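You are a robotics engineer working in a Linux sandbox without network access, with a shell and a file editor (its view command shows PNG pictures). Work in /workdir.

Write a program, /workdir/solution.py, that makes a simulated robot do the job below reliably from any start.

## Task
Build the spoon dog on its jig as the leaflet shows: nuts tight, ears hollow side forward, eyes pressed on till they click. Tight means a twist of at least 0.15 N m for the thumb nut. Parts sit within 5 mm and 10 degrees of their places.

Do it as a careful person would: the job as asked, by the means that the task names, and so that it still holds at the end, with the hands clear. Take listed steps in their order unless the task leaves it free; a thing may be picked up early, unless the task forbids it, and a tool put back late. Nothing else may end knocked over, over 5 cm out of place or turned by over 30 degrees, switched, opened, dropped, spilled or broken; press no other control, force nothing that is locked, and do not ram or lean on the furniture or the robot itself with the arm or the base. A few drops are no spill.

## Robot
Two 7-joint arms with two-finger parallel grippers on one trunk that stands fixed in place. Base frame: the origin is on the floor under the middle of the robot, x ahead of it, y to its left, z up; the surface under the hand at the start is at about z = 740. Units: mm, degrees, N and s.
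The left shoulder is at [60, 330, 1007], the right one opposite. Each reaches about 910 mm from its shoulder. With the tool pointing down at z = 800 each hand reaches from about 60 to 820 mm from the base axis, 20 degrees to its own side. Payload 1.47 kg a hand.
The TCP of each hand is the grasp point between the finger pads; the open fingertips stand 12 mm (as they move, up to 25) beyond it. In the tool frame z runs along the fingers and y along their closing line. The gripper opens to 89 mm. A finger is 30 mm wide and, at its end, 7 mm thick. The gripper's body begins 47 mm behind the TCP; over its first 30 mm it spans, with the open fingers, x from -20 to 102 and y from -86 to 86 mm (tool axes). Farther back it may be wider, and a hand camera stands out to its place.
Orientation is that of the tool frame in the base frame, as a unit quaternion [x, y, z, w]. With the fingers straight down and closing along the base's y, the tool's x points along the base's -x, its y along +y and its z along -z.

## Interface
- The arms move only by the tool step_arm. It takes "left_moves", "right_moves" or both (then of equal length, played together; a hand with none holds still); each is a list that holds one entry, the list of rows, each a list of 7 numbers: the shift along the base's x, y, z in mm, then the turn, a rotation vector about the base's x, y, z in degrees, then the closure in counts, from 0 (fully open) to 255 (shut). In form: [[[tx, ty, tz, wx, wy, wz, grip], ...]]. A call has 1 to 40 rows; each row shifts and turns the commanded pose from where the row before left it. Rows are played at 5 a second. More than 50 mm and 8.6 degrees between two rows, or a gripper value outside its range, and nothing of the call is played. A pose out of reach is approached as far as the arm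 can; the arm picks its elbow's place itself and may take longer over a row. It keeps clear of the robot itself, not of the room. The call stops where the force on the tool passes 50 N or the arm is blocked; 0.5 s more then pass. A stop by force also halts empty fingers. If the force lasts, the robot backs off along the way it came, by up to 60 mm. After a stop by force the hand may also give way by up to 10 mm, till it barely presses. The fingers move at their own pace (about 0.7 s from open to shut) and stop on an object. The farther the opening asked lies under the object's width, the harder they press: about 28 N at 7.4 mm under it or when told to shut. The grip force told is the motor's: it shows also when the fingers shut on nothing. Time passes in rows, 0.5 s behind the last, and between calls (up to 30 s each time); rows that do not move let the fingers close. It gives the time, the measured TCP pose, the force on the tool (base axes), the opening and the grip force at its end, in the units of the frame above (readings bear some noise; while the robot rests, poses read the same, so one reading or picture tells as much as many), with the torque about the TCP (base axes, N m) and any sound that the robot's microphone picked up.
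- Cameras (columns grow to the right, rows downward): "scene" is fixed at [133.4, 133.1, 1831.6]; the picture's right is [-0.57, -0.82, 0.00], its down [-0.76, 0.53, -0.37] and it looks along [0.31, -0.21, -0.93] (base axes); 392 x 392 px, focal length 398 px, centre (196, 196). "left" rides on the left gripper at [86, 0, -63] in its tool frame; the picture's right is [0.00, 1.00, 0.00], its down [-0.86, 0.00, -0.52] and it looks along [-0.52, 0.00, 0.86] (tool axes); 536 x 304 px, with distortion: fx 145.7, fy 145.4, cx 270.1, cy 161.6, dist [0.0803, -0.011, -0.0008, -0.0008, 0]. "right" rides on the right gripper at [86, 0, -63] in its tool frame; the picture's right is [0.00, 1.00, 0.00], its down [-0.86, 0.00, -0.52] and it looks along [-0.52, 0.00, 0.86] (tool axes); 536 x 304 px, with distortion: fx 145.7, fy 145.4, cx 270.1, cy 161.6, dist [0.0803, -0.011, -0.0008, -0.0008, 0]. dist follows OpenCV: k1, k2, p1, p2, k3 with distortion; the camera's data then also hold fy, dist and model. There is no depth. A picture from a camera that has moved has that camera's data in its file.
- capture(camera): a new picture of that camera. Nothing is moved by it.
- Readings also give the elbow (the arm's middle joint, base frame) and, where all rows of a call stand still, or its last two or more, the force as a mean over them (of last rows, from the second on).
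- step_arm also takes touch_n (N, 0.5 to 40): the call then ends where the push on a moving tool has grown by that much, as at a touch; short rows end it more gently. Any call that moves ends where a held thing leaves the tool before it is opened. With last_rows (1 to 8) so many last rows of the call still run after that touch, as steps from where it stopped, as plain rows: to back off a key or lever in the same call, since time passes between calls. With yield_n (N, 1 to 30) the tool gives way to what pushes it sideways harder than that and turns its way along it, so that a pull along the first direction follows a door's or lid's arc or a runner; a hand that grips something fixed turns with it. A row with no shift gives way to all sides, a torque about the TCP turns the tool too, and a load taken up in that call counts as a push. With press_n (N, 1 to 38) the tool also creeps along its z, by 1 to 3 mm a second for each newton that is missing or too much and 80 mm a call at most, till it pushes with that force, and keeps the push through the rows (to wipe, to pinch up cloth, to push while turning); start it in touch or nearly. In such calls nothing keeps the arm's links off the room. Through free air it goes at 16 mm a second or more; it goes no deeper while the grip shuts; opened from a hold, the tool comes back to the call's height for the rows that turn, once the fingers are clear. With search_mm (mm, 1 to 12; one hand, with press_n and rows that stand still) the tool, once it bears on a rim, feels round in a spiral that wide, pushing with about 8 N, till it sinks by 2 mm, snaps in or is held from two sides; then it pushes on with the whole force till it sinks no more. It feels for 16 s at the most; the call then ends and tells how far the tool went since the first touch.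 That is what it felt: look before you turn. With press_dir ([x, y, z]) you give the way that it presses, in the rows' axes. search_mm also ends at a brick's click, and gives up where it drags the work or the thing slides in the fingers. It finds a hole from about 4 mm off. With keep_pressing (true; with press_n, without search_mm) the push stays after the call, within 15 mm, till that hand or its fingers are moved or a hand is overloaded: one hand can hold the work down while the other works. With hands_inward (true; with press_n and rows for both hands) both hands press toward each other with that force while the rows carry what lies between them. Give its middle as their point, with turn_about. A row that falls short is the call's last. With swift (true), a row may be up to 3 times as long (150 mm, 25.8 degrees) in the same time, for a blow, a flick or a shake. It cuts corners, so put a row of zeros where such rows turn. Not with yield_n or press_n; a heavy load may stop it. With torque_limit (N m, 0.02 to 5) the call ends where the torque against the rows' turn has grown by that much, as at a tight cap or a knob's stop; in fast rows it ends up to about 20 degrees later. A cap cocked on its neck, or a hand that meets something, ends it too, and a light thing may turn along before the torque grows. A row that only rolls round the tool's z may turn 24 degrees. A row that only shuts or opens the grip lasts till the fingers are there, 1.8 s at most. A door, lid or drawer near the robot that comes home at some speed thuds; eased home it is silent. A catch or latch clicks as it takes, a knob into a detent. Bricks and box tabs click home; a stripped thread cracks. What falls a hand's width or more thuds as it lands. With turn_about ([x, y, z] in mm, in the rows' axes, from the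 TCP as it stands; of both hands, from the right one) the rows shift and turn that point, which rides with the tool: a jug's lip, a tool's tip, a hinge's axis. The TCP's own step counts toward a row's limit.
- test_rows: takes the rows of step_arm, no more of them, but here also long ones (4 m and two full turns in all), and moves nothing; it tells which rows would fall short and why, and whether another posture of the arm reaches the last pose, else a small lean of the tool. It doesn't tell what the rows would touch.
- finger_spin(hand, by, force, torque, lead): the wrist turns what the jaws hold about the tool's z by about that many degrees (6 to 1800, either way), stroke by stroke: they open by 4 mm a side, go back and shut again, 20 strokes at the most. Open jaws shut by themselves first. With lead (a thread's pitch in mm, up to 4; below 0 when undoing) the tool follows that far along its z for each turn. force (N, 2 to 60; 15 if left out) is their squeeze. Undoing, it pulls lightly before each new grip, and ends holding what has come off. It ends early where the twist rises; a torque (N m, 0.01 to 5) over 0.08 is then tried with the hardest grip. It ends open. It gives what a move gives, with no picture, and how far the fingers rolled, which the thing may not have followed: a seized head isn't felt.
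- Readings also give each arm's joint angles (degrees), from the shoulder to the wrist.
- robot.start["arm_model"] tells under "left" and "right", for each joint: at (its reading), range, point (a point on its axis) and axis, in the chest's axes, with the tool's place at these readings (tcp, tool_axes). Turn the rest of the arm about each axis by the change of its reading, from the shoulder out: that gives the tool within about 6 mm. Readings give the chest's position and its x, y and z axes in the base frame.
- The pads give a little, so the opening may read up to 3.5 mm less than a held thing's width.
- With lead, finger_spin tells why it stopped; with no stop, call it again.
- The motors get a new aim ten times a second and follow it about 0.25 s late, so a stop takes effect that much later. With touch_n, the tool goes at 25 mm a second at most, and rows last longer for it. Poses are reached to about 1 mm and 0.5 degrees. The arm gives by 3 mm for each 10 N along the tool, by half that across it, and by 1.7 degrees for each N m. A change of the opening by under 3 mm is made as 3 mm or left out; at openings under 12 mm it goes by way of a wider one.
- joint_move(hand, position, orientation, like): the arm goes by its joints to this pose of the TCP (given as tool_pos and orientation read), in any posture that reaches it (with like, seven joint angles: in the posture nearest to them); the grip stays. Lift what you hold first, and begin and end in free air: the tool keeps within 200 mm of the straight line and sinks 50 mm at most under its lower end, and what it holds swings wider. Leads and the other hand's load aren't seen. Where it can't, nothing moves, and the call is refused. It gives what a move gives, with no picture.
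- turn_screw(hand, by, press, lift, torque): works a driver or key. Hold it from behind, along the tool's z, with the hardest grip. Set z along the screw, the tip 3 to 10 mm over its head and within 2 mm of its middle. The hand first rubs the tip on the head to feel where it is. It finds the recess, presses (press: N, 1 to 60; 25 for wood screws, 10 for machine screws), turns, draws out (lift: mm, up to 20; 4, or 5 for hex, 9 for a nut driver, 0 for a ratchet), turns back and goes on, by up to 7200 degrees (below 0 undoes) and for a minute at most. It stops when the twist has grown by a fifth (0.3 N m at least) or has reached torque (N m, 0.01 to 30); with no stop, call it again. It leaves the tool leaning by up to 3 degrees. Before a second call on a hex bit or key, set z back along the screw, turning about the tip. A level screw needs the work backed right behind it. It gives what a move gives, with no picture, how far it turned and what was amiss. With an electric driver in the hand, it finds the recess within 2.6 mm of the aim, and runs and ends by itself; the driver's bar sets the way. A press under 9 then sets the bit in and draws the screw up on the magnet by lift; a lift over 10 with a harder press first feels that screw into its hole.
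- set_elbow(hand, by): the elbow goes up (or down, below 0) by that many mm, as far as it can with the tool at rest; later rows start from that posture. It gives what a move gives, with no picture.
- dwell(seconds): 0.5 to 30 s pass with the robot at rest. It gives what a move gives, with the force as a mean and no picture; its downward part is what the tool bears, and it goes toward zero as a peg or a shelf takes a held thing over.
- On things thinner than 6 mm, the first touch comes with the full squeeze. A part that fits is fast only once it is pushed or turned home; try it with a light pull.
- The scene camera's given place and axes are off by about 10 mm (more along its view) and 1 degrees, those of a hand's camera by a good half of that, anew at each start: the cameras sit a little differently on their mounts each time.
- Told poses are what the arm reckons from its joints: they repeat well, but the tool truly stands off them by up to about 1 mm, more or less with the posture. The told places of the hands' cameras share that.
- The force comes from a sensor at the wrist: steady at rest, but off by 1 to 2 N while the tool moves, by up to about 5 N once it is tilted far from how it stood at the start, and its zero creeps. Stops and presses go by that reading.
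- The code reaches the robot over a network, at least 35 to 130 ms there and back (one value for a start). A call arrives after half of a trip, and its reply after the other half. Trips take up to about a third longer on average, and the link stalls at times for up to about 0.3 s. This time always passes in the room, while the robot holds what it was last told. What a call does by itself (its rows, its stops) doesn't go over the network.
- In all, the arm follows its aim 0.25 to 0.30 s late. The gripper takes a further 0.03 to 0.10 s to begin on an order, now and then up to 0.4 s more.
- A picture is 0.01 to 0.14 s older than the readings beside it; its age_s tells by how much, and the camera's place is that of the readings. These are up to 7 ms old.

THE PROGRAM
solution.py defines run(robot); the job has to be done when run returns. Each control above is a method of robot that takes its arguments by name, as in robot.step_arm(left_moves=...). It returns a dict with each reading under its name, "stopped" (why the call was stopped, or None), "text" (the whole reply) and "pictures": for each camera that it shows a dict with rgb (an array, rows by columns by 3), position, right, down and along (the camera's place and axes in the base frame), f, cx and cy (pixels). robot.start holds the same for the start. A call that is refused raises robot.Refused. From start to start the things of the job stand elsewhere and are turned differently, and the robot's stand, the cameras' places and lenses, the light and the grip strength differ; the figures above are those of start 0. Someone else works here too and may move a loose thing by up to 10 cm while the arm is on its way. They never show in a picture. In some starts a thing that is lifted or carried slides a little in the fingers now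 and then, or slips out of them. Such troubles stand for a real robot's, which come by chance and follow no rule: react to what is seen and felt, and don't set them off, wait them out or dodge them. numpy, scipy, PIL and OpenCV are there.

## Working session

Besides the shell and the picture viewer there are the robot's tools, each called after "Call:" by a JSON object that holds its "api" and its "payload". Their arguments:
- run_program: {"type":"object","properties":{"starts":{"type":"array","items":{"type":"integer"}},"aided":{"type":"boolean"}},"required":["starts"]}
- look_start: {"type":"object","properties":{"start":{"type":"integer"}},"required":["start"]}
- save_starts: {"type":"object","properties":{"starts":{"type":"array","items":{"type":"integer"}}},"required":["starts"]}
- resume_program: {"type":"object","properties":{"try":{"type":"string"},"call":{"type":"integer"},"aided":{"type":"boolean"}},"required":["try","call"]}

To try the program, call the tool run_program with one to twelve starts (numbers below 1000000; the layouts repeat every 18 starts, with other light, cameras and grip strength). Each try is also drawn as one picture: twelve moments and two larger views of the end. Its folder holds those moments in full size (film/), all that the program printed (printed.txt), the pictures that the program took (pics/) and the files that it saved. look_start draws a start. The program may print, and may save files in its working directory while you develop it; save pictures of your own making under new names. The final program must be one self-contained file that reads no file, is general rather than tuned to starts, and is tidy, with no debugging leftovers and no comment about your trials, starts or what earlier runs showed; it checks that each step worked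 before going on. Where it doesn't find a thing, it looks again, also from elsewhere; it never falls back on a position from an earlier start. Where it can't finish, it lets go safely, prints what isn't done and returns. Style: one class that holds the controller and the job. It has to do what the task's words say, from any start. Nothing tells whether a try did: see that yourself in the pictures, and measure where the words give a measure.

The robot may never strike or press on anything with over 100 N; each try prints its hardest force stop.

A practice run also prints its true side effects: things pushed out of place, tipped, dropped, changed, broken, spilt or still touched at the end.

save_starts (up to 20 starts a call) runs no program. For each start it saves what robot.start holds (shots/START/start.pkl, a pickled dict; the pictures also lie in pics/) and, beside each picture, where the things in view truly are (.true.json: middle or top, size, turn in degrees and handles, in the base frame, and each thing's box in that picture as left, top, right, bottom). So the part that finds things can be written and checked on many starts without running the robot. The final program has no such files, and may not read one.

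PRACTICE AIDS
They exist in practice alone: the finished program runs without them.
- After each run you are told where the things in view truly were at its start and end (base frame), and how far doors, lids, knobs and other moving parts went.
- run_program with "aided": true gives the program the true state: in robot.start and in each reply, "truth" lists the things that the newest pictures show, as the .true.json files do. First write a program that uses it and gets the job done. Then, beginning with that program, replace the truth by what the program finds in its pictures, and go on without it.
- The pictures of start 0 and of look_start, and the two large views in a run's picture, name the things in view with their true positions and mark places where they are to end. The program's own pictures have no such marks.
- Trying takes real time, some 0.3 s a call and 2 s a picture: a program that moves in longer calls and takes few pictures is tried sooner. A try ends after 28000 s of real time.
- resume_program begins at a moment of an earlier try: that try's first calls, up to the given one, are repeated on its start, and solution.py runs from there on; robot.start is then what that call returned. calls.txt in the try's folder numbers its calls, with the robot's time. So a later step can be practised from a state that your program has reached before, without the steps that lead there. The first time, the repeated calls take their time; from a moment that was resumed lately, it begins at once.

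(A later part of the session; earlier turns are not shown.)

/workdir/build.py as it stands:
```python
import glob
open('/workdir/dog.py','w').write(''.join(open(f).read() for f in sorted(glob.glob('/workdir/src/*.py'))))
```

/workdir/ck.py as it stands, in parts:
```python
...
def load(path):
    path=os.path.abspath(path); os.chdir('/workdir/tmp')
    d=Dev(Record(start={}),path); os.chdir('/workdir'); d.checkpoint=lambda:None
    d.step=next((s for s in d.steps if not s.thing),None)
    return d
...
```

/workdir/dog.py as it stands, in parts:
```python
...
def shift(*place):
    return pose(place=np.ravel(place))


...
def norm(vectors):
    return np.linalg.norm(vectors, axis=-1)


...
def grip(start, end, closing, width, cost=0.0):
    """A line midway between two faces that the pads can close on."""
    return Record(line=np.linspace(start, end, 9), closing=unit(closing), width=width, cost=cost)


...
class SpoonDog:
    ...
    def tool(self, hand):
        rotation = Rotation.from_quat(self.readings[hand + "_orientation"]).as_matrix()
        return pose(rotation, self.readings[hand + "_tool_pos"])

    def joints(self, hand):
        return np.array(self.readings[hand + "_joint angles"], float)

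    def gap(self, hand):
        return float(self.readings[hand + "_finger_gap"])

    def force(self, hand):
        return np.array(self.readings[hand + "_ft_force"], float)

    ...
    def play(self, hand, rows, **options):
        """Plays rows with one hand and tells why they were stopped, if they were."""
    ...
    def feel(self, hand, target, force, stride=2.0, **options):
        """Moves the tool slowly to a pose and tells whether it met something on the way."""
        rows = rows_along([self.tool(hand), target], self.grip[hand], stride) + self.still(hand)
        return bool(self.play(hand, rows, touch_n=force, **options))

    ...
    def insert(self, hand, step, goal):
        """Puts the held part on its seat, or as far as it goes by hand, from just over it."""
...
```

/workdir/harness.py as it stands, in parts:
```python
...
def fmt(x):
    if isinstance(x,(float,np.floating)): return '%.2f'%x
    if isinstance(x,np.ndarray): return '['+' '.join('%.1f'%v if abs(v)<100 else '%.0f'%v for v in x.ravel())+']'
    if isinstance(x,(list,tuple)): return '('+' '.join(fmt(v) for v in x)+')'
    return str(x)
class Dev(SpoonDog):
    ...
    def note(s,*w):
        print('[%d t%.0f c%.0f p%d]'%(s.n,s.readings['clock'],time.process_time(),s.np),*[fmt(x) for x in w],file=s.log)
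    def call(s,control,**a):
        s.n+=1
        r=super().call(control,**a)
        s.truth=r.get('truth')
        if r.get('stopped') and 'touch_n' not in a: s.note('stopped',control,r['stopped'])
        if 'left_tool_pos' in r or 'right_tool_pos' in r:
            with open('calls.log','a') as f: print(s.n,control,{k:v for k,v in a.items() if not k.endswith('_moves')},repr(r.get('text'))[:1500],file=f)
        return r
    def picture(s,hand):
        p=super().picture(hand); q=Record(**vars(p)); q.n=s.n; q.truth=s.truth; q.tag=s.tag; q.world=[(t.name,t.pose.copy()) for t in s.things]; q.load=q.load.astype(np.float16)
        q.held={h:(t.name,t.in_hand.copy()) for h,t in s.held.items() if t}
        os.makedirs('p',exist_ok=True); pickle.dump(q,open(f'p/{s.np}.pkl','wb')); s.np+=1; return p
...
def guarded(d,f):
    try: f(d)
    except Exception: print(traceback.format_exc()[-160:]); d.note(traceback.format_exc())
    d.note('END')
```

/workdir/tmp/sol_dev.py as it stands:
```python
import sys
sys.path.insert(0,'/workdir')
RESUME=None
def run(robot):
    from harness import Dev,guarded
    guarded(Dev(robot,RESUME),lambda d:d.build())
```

```bash
cd /workdir && W=220 X="agree\|route\|lift 0\|--- m" ./lg 024_start14 680 70
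```

```text
[681 p179]   peck [0.0 0.0] [0.2 0.1 6.7]
[681 p179]   in after 1 neck nut [0.2 0.1 6.7]
[682 p179] spin 1060.00 [519 207 937]
[683 p179] spin 1080.00 [519 207 934]
[684 p179] stopped finger_spin the twist at the wrist rose to the torque asked for
[684 p179] spin 21.00 [519 207 934]
[690 p181] inspect neck nut 0.64 216 [0.3 0.5 0.0] [-0.5 -0.5 -0.3]
[690 p181] ===== left eye
[690 p181] way eye left mount 3.56 width 11.60 tip [0.0 -11.5 2.3] z [0.0 -0.0 -1.0] leans (0 0)
[693 p181] elbow left [79.8 69.1 28.7] [25.2 20.2 2.5] [-0.0 0.0 0.0]
[699 p184] locate eye 0.84 was 0.79 [-1.5 0.2 -0.9 0.0 -0.0 -0.0]
[701 p184] at grasp eye [-0.8 0.0 -0.1] False
[702 p184] closed 11.90 for 11.60 (0.60 0.40 1.20)
[704 p184] heard thud
[704 p184] stopped step_arm stopped in row 21 (left hand): the held thing left the tool; the commanded pose is now the measured one
[705 p184] TROUBLE the eye slipped out of the fingers
[709 p185] elbow left [39.8 93.8 23.7] [19.3 39.8 4.0] [0.1 -0.1 -0.7]
[713 p186] elbow left [59.0 -185 71.7] [11.1 -37.1 2.5] [-0.4 0.3 -0.0]
[717 p187] elbow left [45.3 -81.0 14.7] [23.7 -42.4 3.9] [0.6 -0.3 0.4]
[719 p188] board fittings board 2.54 0.52 0.55
[719 p188] found ((eye 0.68 [437 249 746]))
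[725 p191] closely eye 0.68 0.70 [437 250 746] up [0.4 -0.9 0.1] moved 0.83
[725 p191]    truth [13.6 129 0.2] tilt 86.19 0
[725 p191] way eye left mount 3.57 width 11.60 tip [0.0 11.5 2.2] z [0.0 -0.0 -1.0] leans (0 0)
[732 p194] locate eye 0.84 was 0.76 [0.5 -0.6 -0.9 -0.0 0.1 0.2]
[734 p194] at grasp eye [0.4 0.1 0.5] False
[735 p194] closed 11.90 for 11.60 (0.70 0.80 1.50)
[738 p194] elbow left [4.8 119 30.7] [5.4 47.7 4.6] [-0.3 -0.9 0.1]
[744 p197] align skull 0.54 763 [-0.6 0.8 0.6 1.1 -0.5 0.2]
[746 p198] watch [1.9 -8.5 5.0] 188.94 own [-5.4 5.4 6.5]
[748 p199] watch [1.3 -6.7 7.3] 147.05 own [-5.4 5.4 6.5]
[749 p199] in hand eye (0.57 0.66) 2 0.68 71 [0.4 -0.3 -0.8] [1.4 -21.3 -0.4]
[749 p199]    truth [-1.1 0.1 -0.0] tilt 21.31 0
[752 p199]   peck [0.0 4.0] [-0.0 4.1 6.8]
[754 p199]   peck [0.0 0.0] [-0.0 -0.4 5.4]
[756 p199]   peck [0.1 0.6] [-0.0 0.7 6.1]
[758 p199]   peck [0.9 -0.7] [1.2 -0.8 3.9]
[758 p199]   in after 3 left eye [1.2 -0.8 3.9]
[759 p199] press 12 -2.30 [-0.5 1.3 9.8]
[760 p199] press 18 -3.20 [-1.4 0.5 17.2]
[761 p199] eased -2.00 (-0.40 0.70 4.30)
[767 p201] inspect left eye 0.84 41 [0.3 0.5 0.9] [0.8 0.2 0.2]
[771 p201] elbow left [-18.0 -73.2 10.7] [-11.8 -50.2 5.1] [0.4 -0.1 0.6]
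[774 p201] tips [0.0 0.5 1.6]
[775 p201] press 15 -0.60 [-2.4 0.8 13.9]
[776 p201] heard snap
[776 p201] press 22 -1.80 [-1.0 0.6 19.5]
[777 p201] eased -1.30 (1.00 0.90 5.40)
[779 p201] ===== right eye
[779 p201] way eye right put down 8.82 width 20.00 tip [1.5 0.3 4.1] z [-0.7 0.7 -0.2] leans (10)
[781 p201] elbow left [-67.0 94.9 18.2] [-34.9 56.1 5.5] [0.7 -0.1 0.9]
[789 p204] locate eye 0.56 was 0.70 [-1.6 -0.2 -0.1 -0.9 -0.4 3.5]
[789 p204] TROUBLE no room for the fingers at the eye
[789 p204] way eye right put down 9.06 width 20.00 tip [2.8 0.5 4.0] z [-0.9 0.5 -0.2] leans (11)
[796 p207] locate eye 0.52 was 0.70 [-1.7 -0.5 0.4 -0.5 7.1 2.8]
[796 p207] TROUBLE no room for the fingers at the eye
[796 p207] way eye right put down 9.26 width 20.00 tip [4.4 2.4 4.3] z [-0.9 0.2 -0.3] leans (12)
[802 p210] locate eye 0.58 was 0.70 [-0.3 0.4 -0.7 -1.8 -0.2 1.5]
[804 p210] at grasp eye [-0.4 0.5 0.9] False
[805 p210] closed 14.90 for 20.00 (0.80 0.00 0.00)
[807 p210] TROUBLE the fingers didn't close on the eye
[817 p214] board spoon board 0.97 0.54 0.70
[817 p214] found ((eye 0.66 [437 251 746]))
[821 p215] elbow left [27.1 70.1 10.6] [16.5 45.9 4.6] [-0.1 -0.1 -0.0]
[825 p217] closely eye 0.66 0.74 [436 250 746] up [0.5 -0.9 0.1] moved 0.57
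[825 p217]    truth [-1.0 -0.6 0.3] tilt 85.00 90
[825 p217] way eye right put down 8.59 width 12.00 tip [3.4 -4.1 -0.3] z [-0.7 0.6 -0.2] leans (22)
[833 p220] locate eye 0.58 was 0.74 [-2.6 1.5 -0.4 5.7 5.3 -2.8]
[835 p220] at grasp eye [0.0 0.2 -0.4] False
[836 p220] closed 0.00 for 12.00 (0.40 -0.50 4.10)
```

```bash
cd /workdir && cat cl; ./cl 024_start10 470 477 left; grep "^476 " runs/024_start10/calls.log | cut -c1-1500; ./cl 024_start10 438 442 left
```

```text
#!/usr/bin/env python3
import sys,re
run,a,b,h=sys.argv[1],int(sys.argv[2]),int(sys.argv[3]),sys.argv[4]
for l in open(f'/workdir/runs/{run}/calls.log'):
    n=int(l.split()[0])
    if a<=n<=b:
        P=l.split('\\n'); print(P[0].split('clock')[0][:75],*[x.replace(h+'_','') for x in P[1:] if re.match(h+'_(tool_pos|ft_force|finger_gap)',x) or not re.match('left|right|chest',x)])
470 step_arm {} " tool_pos: [671.5, 153.6, 934.7] ft_force: [0.6, 0.2, -0.7] finger_gap: 23.0
471 step_arm {} " tool_pos: [672.3, 153.2, 918.3] ft_force: [0.9, 0.3, -0.6] finger_gap: 23.0
472 step_arm {} " tool_pos: [671.1, 158.5, 918.1] ft_force: [0.9, 0.5, -0.5] finger_gap: 23.0
473 step_arm {'touch_n': 3.0} " tool_pos: [671.4, 158.4, 913.9] ft_force: [0.8, 0.3, 0.1] finger_gap: 23.0 stopped in row 9 (left hand): the force on the tool changed by as much as was asked; the commanded pose now lies on the row's line, as far along as the tool got"

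474 step_arm {} " tool_pos: [672.0, 151.9, 918.0] ft_force: [0.8, 0.6, -0.7] finger_gap: 23.0
475 step_arm {'touch_n': 3.0} " tool_pos: [671.7, 152.5, 911.7] ft_force: [0.1, 1.1, -2.0] finger_gap: 23.0 stopped in row 9 (left hand): the force on the tool changed by as much as was asked; the commanded pose now lies on the row's line, as far along as the tool got"

476 finger_spin {'hand': 'left', 'by': 1800, 'force': 20, 'torque': 0.25, ' tool_pos: [671.3, 147.8, 911.8] ft_force: [1.0, 0.5, -0.1] finger_gap: 0.0 heard: thud, thud fingers rolled: 250.0 strokes: 2 stopped: the grip shut on nothing'

477 finger_spin {'hand': 'left', 'by': 1800, 'force': 20, 'torque': 0.25, ' tool_pos: [671.3, 147.8, 911.8] ft_force: [0.8, 0.5, 0.3] finger_gap: 0.0 fingers rolled: 0.0 strokes: 0 stopped: the jaws are shut, and hold nothing'

476 finger_spin {'hand': 'left', 'by': 1800, 'force': 20, 'torque': 0.25, 'lead': 1.0} 'clock: 1074.0\nleft_tool_pos: [671.3, 147.8, 911.8]\nleft_orientation: [0.996, -0.087, -0.005, 0.0]\nleft_ft_force: [1.0, 0.5, -0.1]\nleft_mean force: [0.82, 0.65, 0.1]\nleft_ft_torque: [-0.08, 0.12, 0.01]\nleft_finger_gap: 0.0\nleft_gripper_force: 22.5\nleft_joint angles: [13.4, 36.7, 4.6, 74.6, -2.8, 69.4, 8.1]\nleft_elbow: [269.9, 276.1, 1211.0]\nright_tool_pos: [353.5, -465.3, 1087.9]\nright_orientation: [0.674, 0.739, -0.001, 0.001]\nright_ft_force: [0.2, -0.8, -0.7]\nright_mean force: [0.15, -0.86, -0.5]\nright_ft_torque: [0.12, 0.05, 0.0]\nright_finger_gap: 59.8\nright_gripper_force: 0.0\nright_joint angles: [-12.4, -30.5, -9.0, 124.9, -4.7, 85.2, -115.0]\nright_elbow: [-43.0, -315.9, 1286.0]\nchest position: [-0.1, 0.0, 1007.0]\nchest axes: [[1.0, 0.0, 0.0], [0.0, 1.0, 0.0], [0.0, 0.0, 1.0]]\nheard: thud, thud\nfingers rolled: 250.0\nstrokes: 2\nstopped: the grip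 shut on nothing'
438 step_arm {'touch_n': 3.0} " tool_pos: [671.4, 258.3, 906.6] ft_force: [0.6, 0.5, 0.4] finger_gap: 23.0 stopped in row 8 (left hand): the force on the tool changed by as much as was asked; the commanded pose now lies on the row's line, as far along as the tool got"

439 step_arm {} " tool_pos: [669.8, 253.2, 910.2] ft_force: [0.3, 0.3, -0.3] finger_gap: 23.0
440 step_arm {'touch_n': 3.0} " tool_pos: [670.0, 253.2, 903.4] ft_force: [0.5, 0.0, 0.5] finger_gap: 23.0 stopped in row 11 (left hand): the force on the tool changed by as much as was asked; the commanded pose now lies on the row's line, as far along as the tool got"

441 finger_spin {'hand': 'left', 'by': 1800, 'force': 20, 'torque': 0.25, ' tool_pos: [670.1, 253.7, 900.8] ft_force: [0.4, 0.5, -0.2] finger_gap: 35.3 fingers rolled: 1000.0 strokes: 7'

442 finger_spin {'hand': 'left', 'by': 1800, 'force': 20, 'torque': 0.25, ' tool_pos: [670.5, 253.1, 897.9] ft_force: [0.8, 0.3, 0.0] finger_gap: 35.3 fingers rolled: 1080.0 strokes: 7'
```

```bash
cd /workdir && grep -h "in after.*nut\|peck \[0.0 5.0\]" runs/02[1-4]_*/log.txt | sed 's/^\[[^]]*\] *//' | tr '\n' ';' | sed 's/;peck/\npeck/g' | cut -c1-120; cat ck.py dev.py | head -70
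```

```text
peck [0.0 5.0] [-0.9 5.4 8.5];in after 1 shoulder nut [0.2 0.5 5.2]
peck [0.0 5.0] [-0.3 5.2 7.7];in after 3 hip nut [-2.0 -0.2 3.9]
peck [0.0 5.0] [-0.5 4.9 12.3];in after 1 neck nut [-0.1 0.3 8.9]
peck [0.0 5.0] [0.8 4.8 8.3];in after 1 shoulder nut [0.0 0.9 5.4]
peck [0.0 5.0] [0.2 4.9 8.1];in after 1 hip nut [-0.4 -0.1 4.6]
peck [0.0 5.0] [0.4 5.3 9.2];in after 1 neck nut [0.2 0.2 5.9]
peck [0.0 5.0] [0.1 5.0 9.0];in after 1 shoulder nut [-0.1 0.4 6.0]
peck [0.0 5.0] [-0.0 5.4 11.4];in after 1 hip nut [-0.5 0.2 9.0]
peck [0.0 5.0] [-0.4 4.2 8.2];in after 1 shoulder nut [0.8 0.4 4.7]
peck [0.0 5.0] [0.3 4.9 8.9];in after 1 hip nut [-0.4 0.2 5.7]
peck [0.0 5.0] [1.2 5.0 9.6];in after 1 neck nut [0.1 0.4 6.5]
peck [0.0 5.0] [0.3 4.9 8.5];in after 1 shoulder nut [0.0 0.2 5.4]
peck [0.0 5.0] [0.3 5.0 8.7];in after 1 hip nut [-0.4 -0.3 5.3]
peck [0.0 5.0] [-0.0 4.8 10.5];in after 1 neck nut [0.3 0.4 7.2]
peck [0.0 5.0] [-0.0 5.0 8.9];in after 1 shoulder nut [0.5 0.4 6.0]
peck [0.0 5.0] [0.4 5.4 8.7];in after 1 hip nut [-0.3 0.4 5.5]
peck [0.0 5.0] [-0.4 4.5 7.4];in after 4 neck nut [0.1 -2.9 4.1]
peck [0.0 5.0] [0.1 5.3 8.8];in after 1 shoulder nut [-0.5 -0.4 5.5]
peck [0.0 5.0] [0.8 5.0 8.5];in after 1 hip nut [-0.5 0.2 5.3]
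peck [0.0 5.0] [-0.1 5.6 10.3];in after 1 neck nut [-0.5 -0.4 7.1]
peck [0.0 5.0] [0.8 5.1 8.6];in after 1 shoulder nut [-0.6 -0.0 5.4]
peck [0.0 5.0] [-0.4 5.4 8.3];in after 1 hip nut [-0.1 -0.5 6.1]
peck [0.0 5.0] [0.1 4.5 8.1];in after 1 shoulder nut [0.1 0.5 4.5]
peck [0.0 5.0] [-0.4 5.5 7.9];in after 4 hip nut [-0.7 -1.6 4.4]
peck [0.0 5.0] [0.2 5.3 9.6];in after 1 neck nut [0.2 0.1 6.7]
peck [0.0 5.0] [0.0 4.9 9.0];in after 1 shoulder nut [0.0 -0.2 5.6]
peck [0.0 5.0] [0.2 4.9 9.6];in after 1 hip nut [-0.7 -0.1 6.3]
peck [0.0 5.0] [0.7 5.4 10.0];in after 1 neck nut [-0.4 -0.1 7.2]
peck [0.0 5.0] [0.6 4.7 8.1];in after 1 shoulder nut [-0.3 -0.3 5.1]
peck [0.0 5.0] [0.0 4.9 8.8];in after 1 hip nut [0.1 0.0 5.6]
peck [0.0 5.0] [0.2 4.6 9.8];in after 1 neck nut [0.2 0.1 6.8]
peck [0.0 5.0] [0.4 4.9 9.2];in after 1 shoulder nut [-0.5 1.0 6.2]
peck [0.0 5.0] [0.4 5.4 8.2];in after 3 hip nut [-1.5 0.8 4.9]
peck [0.0 5.0] [0.2 5.6 9.7];in after 1 neck nut [0.1 -0.1 6.8];
from harness import *
import os
def load(path):
    path=os.path.abspath(path); os.chdir('/workdir/tmp')
    d=Dev(Record(start={}),path); os.chdir('/workdir'); d.checkpoint=lambda:None
    d.step=next((s for s in d.steps if not s.thing),None)
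    return d
def wstr(w): return '%s %s c%.1f w%.1f tip%s z%s y%s'%(w.hand[0],w.then,w.cost,w.width,fmt(apply(w.tool,finger_tip(w.width)*Z)),fmt(w.tool[:3,2]),fmt(w.tool[:3,1]))
def pic(run,i):
    p=pickle.load(open(f'/workdir/runs/{run}/p/{i}.pkl','rb')); p.load=p.load.astype(float); return p
def world(p): return [make_thing(KINDS[n],T) for n,T in p.world]
import sys,pickle,json,time
sys.path.insert(0,'/workdir')
from dog import *
np.set_printoptions(precision=2,suppress=True,linewidth=170)
def B(mesh,T=np.eye(4),name=''):
    v=mesh.faces.reshape(-1,3) if len(mesh.faces) else mesh.edges[:,0]; mid=(v.min(0)+v.max(0))/2
    return Record(mesh=mesh,pose=T.copy(),middle=mid,radius=norm(v-mid).max()*.6,name=name)
def load(run,hand=None,mounts=None):
    mounts=mounts or {h:MOUNT.copy() for h in HANDS}
    out=[]
    for p in pickle.load(open(f'/workdir/runs/{run}/pics.pkl','rb')):
        if p['cam']=='scene' or hand and p['cam']!=hand: continue
        q=make_picture(p,p['cam'],p[p['cam']+'_gap'],mounts); q.tag=p['tag']; q.raw=p; out.append(q)
    return out
def gam(im,g=.65): return np.clip(255*(im/255.)**g,0,255).astype(np.uint8)
def save(name,im): cv2.imwrite(name,np.ascontiguousarray(im[:,:,::-1]))
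def grid(ims,n):
    ims=list(ims)
    while len(ims)%n: ims.append(ims[0]*0)
    return np.vstack([np.hstack(ims[i:i+n]) for i in range(0,len(ims),n)])
def show(pic,bodies,at=None,half=None,px=340,label='',others=(),dots=True,spacing=None):
    "overlay; if at/half given: an undistorted, upright crop round that point"
    C=camera(pic)
    if at is None:
        s=px/536; im=cv2.resize(gam(pic.rgb),None,fx=s,fy=s,interpolation=cv2.INTER_CUBIC); f=lambda P:(pixels(pic,P)+.5)*s-.5
    else:
        c=apply(inv(C),np.asarray(at,float)); d=unit(c); r=-unit(X-d*d[0]); dn=np.cross(d,r); k=norm(c)
        g=(np.mgrid[0:px,0:px]-(px-1)/2)*2*half/px
        uv=pixels(pic,c+g[1][...,None]*r+g[0][...,None]*dn); im=gam(sample(pic.rgb,uv,cv2.INTER_CUBIC)); im[~in_frame(pic,uv)]=0
        f=lambda P:np.stack([P@r,P@dn],1)*k/(P@d)[:,None]*px/2/half+(px-1)/2
    if dots:
      F=screens(pic,[*bodies,*others])
      for b in bodies:
        m=outline(pic,b.mesh,b.pose,spacing or 2.0); m=some(m,~hidden(m.points+.2*m.outward,F))
        for (u,v),rim in zip(f(m.points),m.rim):
            if 0<=u<im.shape[1]-1 and 0<=v<im.shape[0]-1: im[int(round(v)),int(round(u))]=(255,0,0) if rim else (0,255,0)
    im=np.ascontiguousarray(im); cv2.putText(im,str(label),(3,14),0,.45,(255,255,0)); return im
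def pfit(pics,make,x,sig,rounds=4,widths=(1.5,1,.8,.6,.6),reach=4,others=lambda p:(),use=None,x0=None,slack=0):
    """generic: make(x)-> list of bodies (also may set picture fields). x,sig: dicts"""
    keys=[k for k in x if sig.get(k,0)>0]; x=dict(x); x0=dict(x0 or x); doubt=np.array([sig[k] for k in keys])
    for r in range(rounds):
        bodies=make(x); G=[]
        for i,p in enumerate(pics):
            bs=[(j,b) for j,b in enumerate(bodies) if use is None or use(i,j)]
            F=screens(p,[b for _,b in bs]+list(others(p)))
            for j,b in bs:
                m=observe(p,b,F,reach,1.5)
                if m is not None: G.append((p,j,m))
        def spots(bodies):
            out=[]
            for p,j,m in G:
                e=bodies[j].mesh.edges[m.edge]; P=e[:,0]*m.share+e[:,1]*(1-m.share)
                out.append(project(p,apply(bodies[j].pose,P)))
            return np.vstack(out)
        s0=spots(bodies)
        al=unit(np.vstack([pixels(p,m.points+.01*m.along)-pixels(p,m.points) for p,j,m in G])); ac=al[:,::-1]*[1,-1]
        J=[]
        for k in keys:
            h=sig[k]*1e-3; J.append((((spots(make({**x,k:x[k]+h}))-s0)*ac).sum(1)/h))
```

```bash
cd /workdir && W=180 X="agree\|route\|lift 0\|--- m\|watch" ./lg 024_start14 495 42; for s in 1 4 5 9; do grep -h -B3 -A6 "ear isn't where" runs/024_start$s/log.txt | grep "locate\|board\|found" | cut -c1-170; done
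```

```text
[498 p143] in hand tongue (0.62 0.62) 2 0.62 824 [0.0 0.1 -0.6] [-1.9 0.6 -0.1]
[498 p143]    truth [-0.8 -0.5 -1.3] tilt 2.31 3
[501 p143]   peck [0.0 0.0] [-0.4 0.5 16.2]
[501 p143]   in after 1 tongue [-0.4 0.5 16.2]
[502 p143]   down [-0.0 0.0 2.9] True (1.40 0.20 1.20)
[503 p143]   down [0.1 0.0 2.9] True (1.30 0.20 1.50)
[504 p143]   down [0.2 -0.0 3.0] True (1.40 0.20 1.40)
[505 p143]   down [0.3 0.1 2.9] True (1.00 0.10 1.50)
[506 p143]   search [-0.3 -0.3 2.9]
[508 p143]   down [-0.5 -0.4 2.9] True (3.50 2.20 1.10)
[509 p143]   down [-0.4 -0.4 3.0] True (3.50 2.50 1.40)
[510 p143]   down [-0.4 -0.3 2.9] True (3.70 2.20 1.70)
[511 p143]   search [0.1 0.4 3.0]
[513 p143] TROUBLE the tongue stays 4.1 mm off its seat
[515 p143] elbow left [-23.8 -119 25.4] [-7.6 -51.8 4.6] [0.8 0.4 0.8]
[521 p146] align spine 0.65 689 [0.1 -0.2 0.6 -0.0 -0.0 0.1]
[523 p146] elbow right [-87.1 40.2 10.2] [-64.3 30.0 3.4] [0.2 0.6 -0.1]
[528 p148] in hand tongue (0.60 0.60) 2 0.60 819 [0.3 0.2 -0.6] [0.6 -0.1 -0.5]
[528 p148]    truth [-0.9 -0.4 -0.3] tilt 0.56 1
[531 p148]   peck [0.0 0.0] [-0.0 -0.3 17.1]
[531 p148]   in after 1 tongue [-0.0 -0.3 17.1]
[532 p148]   down [0.1 -0.1 2.9] True (2.10 0.10 1.10)
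[533 p148]   down [0.2 -0.1 2.9] True (2.00 0.10 1.20)
[534 p148]   down [0.2 -0.0 2.9] True (1.60 0.00 1.40)
[535 p148]   down [0.5 -0.0 3.0] True (1.30 0.00 1.90)
[536 p148]   search [0.3 -0.5 2.9]
[538 p148]   down [-0.3 -0.7 3.1] True (4.20 0.20 0.30)
[539 p148]   down [-0.2 -0.6 3.0] True (4.60 0.50 0.70)
[540 p148]   down [-0.2 -0.6 2.8] True (4.50 0.30 1.20)
[541 p148]   search [1.8 0.5 2.9]
[543 p148] TROUBLE the tongue stays 3.2 mm off its seat
[546 p148] elbow left [-16.7 -103 18.6] [-5.2 -50.7 4.4] [0.3 0.8 -0.0]
[552 p151] align spine 0.66 679 [-0.4 0.4 -0.5 -0.0 0.0 -0.2]
[557 p153] in hand tongue (0.62 0.60) 2 0.62 799 [-0.4 -0.1 0.4] [1.1 0.2 0.1]
[557 p153]    truth [-1.4 -0.6 -0.4] tilt 1.08 1
[560 p153]   peck [0.0 0.0] [0.0 -0.3 17.4]
[560 p153]   in after 1 tongue [0.0 -0.3 17.4]
[561 p153]   down [-0.1 0.2 2.8] True (1.10 0.60 1.60)
[562 p153]   down [0.1 0.1 2.8] True (1.00 0.50 1.70)
[563 p153]   down [0.2 0.2 2.7] True (1.00 0.20 1.80)
[569 p155] inspect tongue 0.62 435 [-0.6 -0.6 -2.0] [1.2 -0.8 1.2]
[569 p155] ===== skull
[749 t1928 c168 p218] locate ear 0.12 was 0.61 [-4.6 -0.9 -2.8 -1.9 -1.6 -3.9]
[758 t1943 c170 p222] board fittings board 17.91 0.67 0.44
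[765 t1960 c171 p225] locate ear 0.61 was 0.66 [0.7 1.2 -0.6 2.7 -0.6 1.6]
[978 t2375 c210 p268] locate ear 0.05 was 0.62 [-5.1 -2.4 -0.4 -0.5 0.1 2.5]
[990 t2394 c211 p272] board fittings board 27.52 0.61 0.09
[997 t2410 c212 p275] locate ear 0.65 was 0.58 [-0.4 0.8 -0.3 2.0 0.6 0.3]
[816 t2003 c173 p238] locate ear 0.19 was 0.57 [-7.3 3.7 1.1 1.3 3.3 8.9]
[827 t2021 c174 p242] board fittings board 17.93 0.58 0.39
[834 t2032 c176 p245] locate ear 0.56 was 0.50 [-0.9 1.2 -0.3 2.4 1.0 0.5]
[866 t2094 c180 p255] locate ear 0.09 was 0.50 [-7.4 0.2 -1.4 1.7 3.8 -2.3]
[876 t2106 c181 p259] board fittings board 20.57 0.69 0.49
[882 t2116 c183 p262] locate ear 0.61 was 0.51 [-1.2 0.6 -0.6 1.9 1.5 -0.9]
[858 t2229 c172 p224] locate ear 0.18 was 0.71 [-4.2 -3.1 -3.2 -1.9 -3.3 10.2]
[880 t2265 c174 p228] board fittings board 17.06 0.68 0.48
```

```bash
cd /workdir && cat > tmp/t1.py <<'EOF'
import sys,pickle,glob,os
from ck import *
for run in sys.argv[1:]:
    print('==',run); last={}
    n=len(glob.glob(f'runs/{run}/p/*.pkl'))
    for i in range(n):
        p=pickle.load(open(f'runs/{run}/p/{i}.pkl','rb'))
        if not isinstance(p.truth,list): continue
        ears=sorted([x for x in p.truth if 'ear' in x['name'] and x['centre'][2]<800],key=lambda x:x['centre'][1])
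        for x in p.truth:
            if 'board' in x['name'] or 'leaflet' in x['name'] or (ears and x is ears[0] and len(ears)==2):
                c=np.array(x['centre']); k=x['name']
                if k in last and norm(c-last[k][0])>2.5: print(k,'moved',fmt(c-last[k][0]),'between calls',last[k][1],p.n,'pics',last[k][2],i,p.tag)
                last[k]=(c,p.n,i)
EOF
./py tmp/t1.py 024_start1 024_start4 024_start5 024_start9 024_start14 024_start10; grep -h "way tongue\|tongue .*in after\|in after.*tongue" -A0 runs/02[1-4]*/log.txt | grep "mount" | cut -c1-140 | awk '!s[$0]++' | sed 's/^\[[^]]*\] *//' | sort | uniq -c; for r in runs/02[1-4]*; do grep -A4 "in after.*tongue" $r/log.txt | grep down | head -1 | sed "s|^|$r |" | cut -c1-100; done
```

```text
== 024_start1
spoon ear moved [-9.0 11.0 0.0] between calls 461 467 pics 137 138 tail
fittings board moved [-8.0 10.0 0.0] between calls 292 591 pics 91 175 left eye
fittings board moved [3.0 18.0 0.0] between calls 617 752 pics 187 218 right ear
== 024_start4
fittings board moved [13.0 -19.0 0.0] between calls 902 987 pics 246 270 right ear
fittings board moved [2.0 17.0 0.0] between calls 997 1030 pics 274 284 right ear
== 024_start5
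spoon ear moved [1.0 -18.0 0.0] between calls 539 545 pics 171 172 tail
== 024_start9
fittings board moved [1.0 17.0 0.0] between calls 666 884 pics 183 228 right ear
== 024_start14
== 024_start10
      1 way tongue left mount 4.37 width 12.70 tip [-0.0 0.0 2.5] z [-0.0 0.0 -1.0] leans (1 0)
      1 way tongue left mount 5.07 width 12.70 tip [-0.0 0.0 2.5] z [-0.0 0.0 -1.0] leans (1 0)
      1 way tongue left mount 5.34 width 12.70 tip [0.0 0.0 2.5] z [0.0 0.0 -1.0] leans (1 0)
      1 way tongue left mount 5.35 width 12.70 tip [-0.0 0.0 2.5] z [-0.0 0.0 -1.0] leans (1 0)
      2 way tongue left mount 5.85 width 5.00 tip [-36.5 0.0 -1.2] z [-0.0 0.0 -1.0] leans (1 0)
      1 way tongue left mount 5.86 width 5.00 tip [-36.5 0.0 -1.2] z [-0.0 0.0 -1.0] leans (1 0)
      2 way tongue left mount 5.86 width 5.00 tip [-36.5 0.0 -1.2] z [-0.0 0.0 -1.0] leans (2 0)
      1 way tongue left mount 5.86 width 5.00 tip [-36.5 0.0 -1.2] z [0.0 0.0 -1.0] leans (1 0)
      1 way tongue left mount 5.86 width 5.00 tip [-36.5 0.0 -1.2] z [0.0 0.0 -1.0] leans (2 0)
      1 way tongue left mount 5.91 width 12.70 tip [0.0 0.0 2.5] z [0.0 0.0 -1.0] leans (1 0)
runs/021_start0 [396 t978 c86 p123]   down [1.0 -0.1 0.3] True (0.10 0.00 0.30)
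runs/021_start5 [761 t1890 c287 p259]   down [-0.3 -0.1 -0.1] True (-2.10 -0.40 0.10)
runs/021_start9 [468 t1181 c104 p141]   down [-0.1 0.5 5.3] True (-0.20 0.30 0.90)
runs/022_start12 [587 t1577 c214 p186]   down [0.9 -0.1 -0.3] True (0.50 0.40 -0.80)
runs/022_start4 [636 t1602 c148 p191]   down [0.6 -0.2 3.0] True (0.30 -0.70 1.50)
runs/022_start9 [480 t1280 c103 p149]   down [0.3 0.3 2.9] True (-0.20 0.50 0.80)
runs/024_start1 [513 t1330 c131 p153]   down [0.3 0.2 -0.3] True (0.20 -0.10 0.30)
runs/024_start14 [502 t1256 c112 p143]   down [-0.0 0.0 2.9] True (1.40 0.20 1.20)
runs/024_start4 [684 t1647 c169 p188]   down [-0.9 -0.4 1.6] True (1.60 -0.40 1.60)
runs/024_start5 [611 t1478 c142 p187]   down [-1.3 1.5 1.5] True (-2.20 -1.50 0.20)
runs/024_start9 [528 t1370 c129 p154]   down [0.5 -0.1 3.9] True (-0.10 0.30 0.80)
```

```bash
cd /workdir && cat src/d_models.py; W=170 X="agree\|--- m\|watch" ./lg 024_start5 533 12;  W=170 X="agree\|--- m\|watch" ./lg 024_start5 828 12
```

```text
# ---------------------------------------------------------------- the things

TABLE = 740.0
TABLE_TOP = ((-258.0, 335.0), (-488.0, 462.0))  # from the jig, in the base's axes
TALLEST_PART = 112.0
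PLATE = ((-121.1, 147.2), (-64.5, 64.5))
FOOT_MARKS = [(x, y) for x in (-35.1, 75.0) for y in (-31.0, 31.0)]
SHOULDER, HIP, NECK = 0.0, 100.0, -54.0
POST_TOP = 87.4
STEEL, BRASS, BLACK = range(3)  # copper counts as brass
SPINS = [turn(Z, degrees) for degrees in range(0, 360, 15)]


def resting_poses(points, likes, leaning):
    """The poses in which a shape may come to lie on the plane z = 0: upright, then the lowest first."""
    hull = ConvexHull(points)
    corners, ups = points[hull.simplices] - points.mean(0), -hull.equations[:, :3]
    heights, facets = -(ups * corners[:, 0]).sum(1), np.arange(len(ups))
    shares = -(np.linalg.pinv(corners.transpose(0, 2, 1)) @ ups[..., None])[..., 0]
    onto = np.where(shares.min(1) > -1e-6, facets, hull.neighbors[facets, shares.argmin(1)])
    for _ in range(10):
        onto = onto[onto]
    chance = np.abs(np.linalg.det(corners)) / norm(corners.mean(1)) ** 3
    chosen = [Z]
    for facet in sorted(set(onto), key=lambda facet: heights[facet]):
        like = likes[:, :3, :3] @ ups[facet]
        if angle(like[:, None], np.array(chosen)).min() > 13 \
                and chance[angle(like[:, None], ups[onto]).min(0) < 13].sum() > 0.02 * chance.sum():
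            chosen.append(ups[facet])
    turns = [pose(Rotation.align_vectors(Z, up)[0].as_matrix()) for up in chosen[:7]] + list(leaning)
    return [shift(0, 0, -apply(T, points)[:, 2].min()) @ T for T in turns]


def make_kind(name, mesh, spacing=2.5, slab=None, grips=(), likes=(np.eye(4),), colour=STEEL, leaning=()):
    """What all things of one shape share. A slab is the extent of a level top that things may stand on;
    `likes` are the poses in which the shape looks the same."""
    points, likes = scatter(mesh, spacing), np.array(likes)
    middle = (points.min(0) + points.max(0)) / 2
    radius = np.sqrt(((points - middle) ** 2).sum(1).mean())
    return Record(name=name, mesh=mesh, points=points[points[:, 2] > 1] if slab else points, middle=middle,
                  radius=radius, slab=slab, grips=grips, likes=likes, colour=colour,
                  rests=resting_poses(points, likes, leaning) if grips else [])


def make_thing(kind, T):
    return Record(**vars(kind), kind=kind, pose=T.copy(), placed=False, racked=False, score=0.5, misses=0)


def middle_of(thing):
    return apply(thing.pose, thing.middle)


def grip(start, end, closing, width, cost=0.0):
    """A line midway between two faces that the pads can close on."""
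    return Record(line=np.linspace(start, end, 9), closing=unit(closing), width=width, cost=cost)


def chamfered_ring(outer, inner, z, chamfer=0.7):
    return lathe([(inner, z[0]), (outer, z[0]), (outer, z[1]), (inner + 2 * chamfer, z[1]), (inner, z[1] - chamfer)],
                 closed=True)


def chamfered_socket(outer, inner, z, x=0.0, y=0.0, chamfer=0.8):
    mouth = np.add(inner, 2 * chamfer)
    return block([(*inner, z[0]), (*outer, z[0]), (*outer, z[1]), (*mouth, z[1]), (*inner, z[1] - chamfer)], x, y, True)


def jig_kind():
    marks = [paint(circle(48) * [35.1, 19.6, 0] + [x, y, 0]) for x, y in FOOT_MARKS]
    posts = [tube(14.9, 9.0, (0, POST_TOP), x) for x in (SHOULDER, HIP)] + [lathe([(11.8, 0), (11.8, 118.0)], -97.0)]
    guides = [lathe([(9, 0), (9, 3), (3, 7)], x, y) for x in (-31, 79) for y in (-58, 58)]
    guides += [block([(12, 18, 0), (12, 18, 3), (8, 13, 7)], x) for x in (-31, 79)]
    tabs = [box(ends, (-11, 11), (-12, -8)) for ends in ((-139, -121.3), (147.4, 165))]
    return make_kind("jig", join(box(*PLATE, (-12, 0)), *marks, *posts, *guides, *tabs), 3.0, PLATE)


def leaflet_kind():
    side = np.array([[-2, 0, 0], [158, 0, 256], [200, 0, 0]])
    return make_kind("leaflet", loft([side - 211 * Y, side + 211 * Y]), 9.0)


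def spoon_board_kind():
    top = ((-137.0, 137.0), (-140.0, 140.0))
    rests = [box((63, 75), (-6, 6), (0, 16)), box((1.5, 10.5), (-12, 12), (0, 16)), box((0, 44), (-101, -89), (0, 20)),
             tube(15, 8, (0, 12), -1, 95), tube(15, 8, (0, 12), 99, 95), lathe([(10, 0), (10, 45)], -96, 95)]
    return make_kind("spoon board", join(box(*top, (-10, 0)), *rests), 3.0, top)


def fittings_board_kind():
    top = ((-130.0, 130.0), (-60.0, 60.0))
    rests = [socket((6, 9.5), (4, 7.5), (0, 11), x, 30) for x in (-100, -50, 0)]
    rests += [box((x - 2.5, x + 2.5), (19, 41), (0, 6)) for x in (60, 105)]
    return make_kind("fittings board", join(box(*top, (-10, 0)), *rests), 2.5, top)


def spine_kind():
    neck = [(-47.6, 0, 36.6, 6.5), (-40.8, 0, 31.1, 4.3), (-35.5, 0, 17.3, 4.1), (-32.1, 0, 12.3, 4.0),
            (-24.2, 0, 5.7, 3.9), (-17.3, 0, 3.1, 4.4), (-5.9, 0, 3.0, 5.6)]
    back = [(6, 0, 2.7, 6.5), (28, 0, 1.4, 7.6), (50, 0, 0.9, 8.8), (73, 0, 1.5, 10.8), (95, 0, 2.9, 12.7),
            (128.2, 0, 3.2, 10.1)]
    stud = [(6.4, -9.9), (7.9, -9.1), (7.9, 0), (18, 0), (18, 6), (5.8, 6), (5.8, 25.3), (5.6, 36), (3.6, 37)]
    mesh = join(moved(shift(-95.3, 0, 42) @ turn(X, 180), bowl(70.8, 41.0, 11.4)), strip(neck, 2.6), strip(back, 2.4),
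                lathe(stud, SHOULDER), lathe(stud, HIP), lathe([(17, 36), (17, 42)], NECK),
                block([(6.1, 6.1, 42), (6.1, 6.1, 56.7)], NECK), lathe([(5.6, 56.7), (5.6, 66.2), (3.6, 67.2)], NECK),
                chamfered_socket((6.5, 10.1), (3.7, 8.2), (5, 17.7), 122.0))
    grips = [grip((x - 12, 0, 1.2), (x + 12, 0, 1.2), way, width, abs(x - 50) / 40)
             for x, across in ((28, 7.6), (50, 8.8), (72, 10.8)) for way, width in ((Y, across), (Z, 2.8))]
    grips += [grip((x, 0, 8), (x, 0, 24), way, 5.8, cost) for x, cost in ((SHOULDER, 2.0), (HIP, 4.0)) for way in (X, Y)]
    grips += [grip((NECK, 0, 44), (NECK, 0, 56), way, 6.1, 2.5) for way in (X, Y)]
    grips += [grip((-96, 0, 41.5), (-82, 0, 41.5), Y, 41.0, 4.0)]
    return make_kind("spine", mesh, grips=grips, leaning=[turn(X, roll) for roll in (-95, -55, -30, 30, 55, 95)])


def leg_kind(hind, left):
    top = 110.0 if left else 102.0
    if hind:
        stem = [(10, 30.8, 1.8, 5.3), (23.3, 28.3, 22.8, 4.4), (7.6, 25.2, 50.5, 6.8), (-9.9, 22.5, 73.9, 11.4),
                (-0.9, 20.5, 93.3, 13.5), (0.1, 19.6, top - 0.4, 11.3)]
    else:
        stem = [(-1.9, 30.6, 2.4, 6.0), (5.7, 29.6, 11.2, 3.7), (2.7, 25.4, 48.5, 6.3), (0, 20.7, 90.5, 13.4),
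                (0.1, 19.7, top - 0.4, 10.9)]
    foot = -24.6 if hind else -35.0
    mesh = join(moved(shift(foot, 31, 0), bowl(69.6, 40.0, 10.0)), strip(stem, 2.0),
                chamfered_ring(15.7, 6.9, (top - 8, top)), box((-2, 2), (7.5, 14.8), (top - 6.7, top - 1.1)))
    side = np.array([1, -1 if left else 1, 1])
    grips = [grip((0, 0, top - 7.5), (0, 0, top - 0.5), turn(Z, degrees)[:3, 0], 15.7, abs(degrees) / 40)
             for degrees in range(-45, 46, 15)]
    lower, upper = (np.array(stem[at][:3]) * side for at in ((1, 3) if hind else (2, 3)))
    for share in (0.35, 0.7):
        ends = [lower + (upper - lower) * (share + off) for off in (-0.15, 0.15)]
        grips.append(grip(*ends, np.cross(upper - lower, Y), 2.4, 2.5))
    grips.append(grip(upper - 5 * Z, upper + 5 * Z, X, 13.4, 4.5))
    grips.append(grip((-6, 0, top - 4), (6, 0, top - 4), Z, 8.0, 2.0))
    grips.append(grip(side * (foot, 31, 1), side * (foot + 12, 31, 1), Y, 40.0, 4.0))
    name = f"{'left' if left else 'right'} {'hind' if hind else 'front'} leg"
    return make_kind(name, moved(np.diag([*side, 1.0]), mesh), grips=grips)


def spacer_kind():
    mesh = lathe([(7.8, 0), (18.2, 0), (18.2, 6), (7.8, 6), (7, 5.5), (7, 0.5)], closed=True)
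    likes = SPINS + [spin @ shift(0, 0, 6) @ turn(X, 180) for spin in SPINS]
    return make_kind("spacer", mesh, 1.5, grips=[grip((0, 0, 0.5), (0, 0, 5.5), X, 18.0)], likes=likes)


def nut_kind():
    mesh = lathe([(7, 0), (13.9, 0), (13.9, 9), (23.2, 9), (23.2, 17), (21.1, 18), (7, 18)], closed=True)
    grips = [grip((0, 0, 9.5), (0, 0, 17), X, 23.0), grip((0, 0, 0.5), (0, 0, 8.5), X, 14.0, 0.5)]
    return make_kind("nut", mesh, 1.8, grips=grips, likes=SPINS, colour=BRASS)


def tail_kind():
    stations = [(0, 0, 0, 6.0), (0.2, 0, 16, 6.0), (1.7, 0, 25.3, 4.2), (9.3, 0, 36.1, 5.3), (14.9, 0, 44.2, 7.1),
                (20.6, 0, 54.5, 11.4), (23.7, 0, 63.2, 13.6), (24.7, 0, 73.5, 13.7), (23.7, 0, 83.6, 6.1)]
    grips = [grip((24.2, 0, 65), (24.2, 0, 81), X, 2.6), grip((23.7, 0, 63), (24.7, 0, 74), Y, 13.7, 1.0),
             grip((0, 0, 4), (0, 0, 18), X, 2.2, 2.0), grip((7, 0, 33), (17, 0, 48), (0.82, 0, -0.57), 2.4, 2.0),
             grip((0, 0, 2), (0, 0, 15), Y, 6.0, 2.5)]
    return make_kind("tail", strip(stations, 2.0), 1.8, grips=grips)


def tongue_kind():
    mesh = join(moved(shift(-96.7, 0, 3.7) @ turn(X, 180), bowl(35.6, 21.9, 5.0)),
                chamfered_socket((12.7, 12.7), (6.8, 6.8), (0, 6.8)),
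                strip([(-81, 0, 2.5, 4.8), (-45, 0, 1.9, 4.8), (-6, 0, 1.2, 5.4)], 1.8))
    grips = [grip((-5.5, 0, 2), (5.5, 0, 5), Y, 12.7), grip((0, -5, 3.4), (0, 5, 3.4), Z, 6.8, 2.0)]
    grips += [grip((x - 10, 0, 1.8), (x + 10, 0, 1.8), way, width, cost)
              for x, cost in ((-25, 1.5), (-60, 3.0)) for way, width in ((Y, 5.0), (Z, 2.0))]
    return make_kind("tongue", mesh, 1.8, grips=grips, colour=BRASS)


EYE_PINS = [(-47.5, side * 8.4, 7.7) for side in (-1, 1)]
EAR_SOCKETS = [(-25.8, side * 15.3, 16.2) for side in (-1, 1)]


def skull_kind():
    pins = [lathe([(7.9, 2), (7.9, z), (3.9, z), (3.9, 11.5), (2.5, 12.2)], x, y) for x, y, z in EYE_PINS]
    sockets = [chamfered_socket((6.2, 10.1), (3.8, 8.0), (-3.4, z), x, y, 0.9) for x, y, z in EAR_SOCKETS]
    mesh = join(moved(shift(-43.5, 0, -4.7), bowl(71.3, 42.6, 11.8)), *pins, *sockets,
                chamfered_socket((12.7, 12.7), (6.9, 6.9), (0, 8.1)), box((-17.5, -6.3), (-3.2, 3.2), (2.0, 4.4)),
                lathe([(5, -3), (9.6, -0.7), (9.6, 2.9), (3.9, 5.5)], -76.2))
    grips = [grip((-4, 0, 1.5), (5.5, 0, 6.5), Y, 12.7), grip((-52, 0, -4), (-36, 0, -4), Y, 42.6, 2.5),
             grip((0, -5, 4), (0, 5, 4), Z, 8.1, 2.0)]
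    return make_kind("skull", mesh, 2.0, grips=grips)


def eye_kind():
    dome = [(11.6 * np.cos(rise), 7.2 + 5.9 * np.sin(rise)) for rise in np.radians([0, 20, 40, 60, 80])]
    return make_kind("eye", lathe([(11.5, 0), *dome]), 1.3, grips=[grip((0, 0, 1), (0, 0, 7.5), X, 11.6)], likes=SPINS,
                     colour=BLACK)


def ear_kind():
    mesh = join(moved(shift(-1.6, 0, 36.1) @ turn(Y, 90), bowl(41.8, 25.8, 7.2, wall=0.8)),
                box((-1.1, 1.1), (-3.1, 3.1), (0, 17.1)))
    grips = [grip((1.9, 0, 33), (1.9, 0, 43), X, 7.0), grip((-1.2, 0, 29), (-1.2, 0, 37), Y, 26.0, 2.0),
             grip((0, 0, 2), (0, 0, 13), X, 2.2, 3.0), grip((0, 0, 1), (0, 0, 12), Y, 6.2, 2.5)]
    return make_kind("ear", mesh, 1.6, grips=grips)


JIG, LEAFLET, SPOON_BOARD, FITTINGS_BOARD = jig_kind(), leaflet_kind(), spoon_board_kind(), fittings_board_kind()
SPINE, SPACER, NUT, TAIL, TONGUE = spine_kind(), spacer_kind(), nut_kind(), tail_kind(), tongue_kind()
SKULL, EYE, EAR = skull_kind(), eye_kind(), ear_kind()
LEGS = {(hind, left): leg_kind(hind, left) for left in (False, True) for hind in (False, True)}
STEADY = (NUT, EYE, SPACER, *LEGS.values())  # the parts that stand upright on a broad base

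# Where the boards' rests hold their parts, and how these may lean there.
RACKS = [(SPOON_BOARD, TONGUE, shift(70, 0, 16), [-0.5]), (SPOON_BOARD, SKULL, shift(65.5, -95, 23), [0])]
RACKS += [(FITTINGS_BOARD, kind, shift(x, 30, 2.4), [6, 0, -6]) for kind, x in ((TAIL, -0.5), (EAR, -50.3), (EAR, -100.3))]
RACKS += [(FITTINGS_BOARD, SPACER, shift(x, 30, 6.3), [0]) for x in (60, 105)]
[539 p172] locate tail 0.59 was 0.51 [-2.3 0.6 0.6 0.8 1.7 0.1]
[541 p172] at grasp tail [0.0 -0.4 -0.9] False
[542 p172] closed 3.20 for 2.60 (0.50 -0.10 0.40)
[542 p172] lift 15 1.93 4.45
[543 p172] route right 0 0.00 [116 123 143 164 186 208 230 253]
[549 p175] align spine 0.51 771 [0.5 -0.8 -0.3 -0.0 -0.0 -0.2]
[552 p175] elbow left [-117 -51.9 31.1] [-60.3 -26.9 5.3] [-0.0 -0.1 -0.4]
[557 p177] in hand tail (0.55 0.56) 2 0.55 370 [0.5 0.4 -0.3] [-1.1 0.7 -1.1]
[557 p177]    truth [-0.2 -1.1 -0.7] tilt 1.29 1
[560 p177]   peck [0.0 0.0] [-0.4 -0.2 2.9]
[560 p177]   in after 1 tail [-0.4 -0.2 2.9]
[561 p177]   down [0.0 -0.3 -1.1] True (0.40 -0.70 1.10)
[834 p245] locate ear 0.56 was 0.50 [-0.9 1.2 -0.3 2.4 1.0 0.5]
[836 p245] at grasp ear [0.6 -0.4 -0.4] False
[837 p245] closed 7.30 for 7.00 (-0.70 -0.40 1.60)
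[837 p245] lift 11 1.41 3.97
[838 p245] route right 1 5.00 [82.0 112 144 173 200 223 243 252]
[844 p248] align skull 0.52 549 [0.8 0.3 -3.4 -2.2 2.0 0.9]
[845 p248] route left 53 -6.79 [348 417 343 293 254 213 187 167]
[850 p250] in hand ear (0.61 0.63) 2 0.61 220 [0.0 -0.3 1.1] [0.9 -0.3 -0.3]
[850 p250]    truth [0.0 -0.1 -1.8] tilt 0.91 1
[853 p250]   peck [0.0 0.0] [-0.0 0.1 2.9]
[853 p250]   in after 1 left ear [-0.0 0.1 2.9]
[854 p250]   down [0.1 0.3 0.2] True (0.00 -1.10 0.70)
```

```bash
cd /workdir
ls runs/024_start10/c4*.pkl; cat > tmp/x4.py <<'EOF'
from harness import *
def go(d,mode):
    h='left'; d.held[h]=None
    def st(tag): d.note(tag,d.tool(h)[:3,3],d.force(h),np.array(d.readings[h+'_ft_torque'])*100,'gap',d.gap(h),'j7',d.joints(h)[6])
    def row(dx=0,dy=0,dz=0,roll=0): return [dx,dy,dz,0,0,-roll,d.grip[h]]
    def pull():
        r=d.call('step_arm',left_moves=[[row(dz=1)]*4+[row()]*2],touch_n=2.5); st('pull '+str(bool(r['stopped'])))
    st('start')
    if mode=='C':
        d.picture(h)
        for i in range(3):
            r=d.call('finger_spin',hand=h,by=120,force=20,torque=0.25,lead=1.0); st('spin %s %s'%(r.get('fingers rolled'),r['stopped'])); d.picture(h)
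    if mode=='B':
        for i in range(3):
            d.play(h,[row(roll=20)]*3+[row()]*2,press_n=3,press_dir=[0,0,-1]); st('rolled')
        pull()
    if mode=='L':
        for m in ((1.5,0),(-1.5,0),(-1.5,0),(1.5,0),(0,1.5),(0,-1.5),(0,-1.5),(0,1.5)):
            d.play(h,[row(*m)]+[row()]*3); st(str(m))
        d.feel(h,shift(0,0,-4)@d.tool(h),3.0,1.0); st('down')
        pull()
    if mode=='S':
        r=d.call('step_arm',left_moves=[[row()]*3],press_n=5,search_mm=2.5,press_dir=[0,0,-1]); st('search'); d.note(r['text'][-300:])
        d.play(h,[row(roll=20)]*7+[row()]*2); st('rolled')
        pull()
EOF
cat > tmp/mk.sh <<'EOF'
#!/bin/bash
# mk.sh module checkpoint mode
cat > /workdir/solution.py <<EOT
import sys
sys.path.insert(0,'/workdir'); sys.path.insert(0,'/workdir/tmp')
RESUME='/workdir/runs/$2.pkl'
def run(robot):
    from harness import Dev,guarded
    import $1
    guarded(Dev(robot,RESUME),lambda d:$1.go(d,'$3'))
EOT
EOF
chmod +x tmp/mk.sh; tmp/mk.sh x4 024_start10/c459 C; sed -i 's|^cd /workdir; python3 build.py|cd /workdir; python3 build.py; cp tmp/sol_dev.py solution.py|' rs
```

```text
runs/024_start10/c410.pkl
runs/024_start10/c422.pkl
runs/024_start10/c449.pkl
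runs/024_start10/c459.pkl
```

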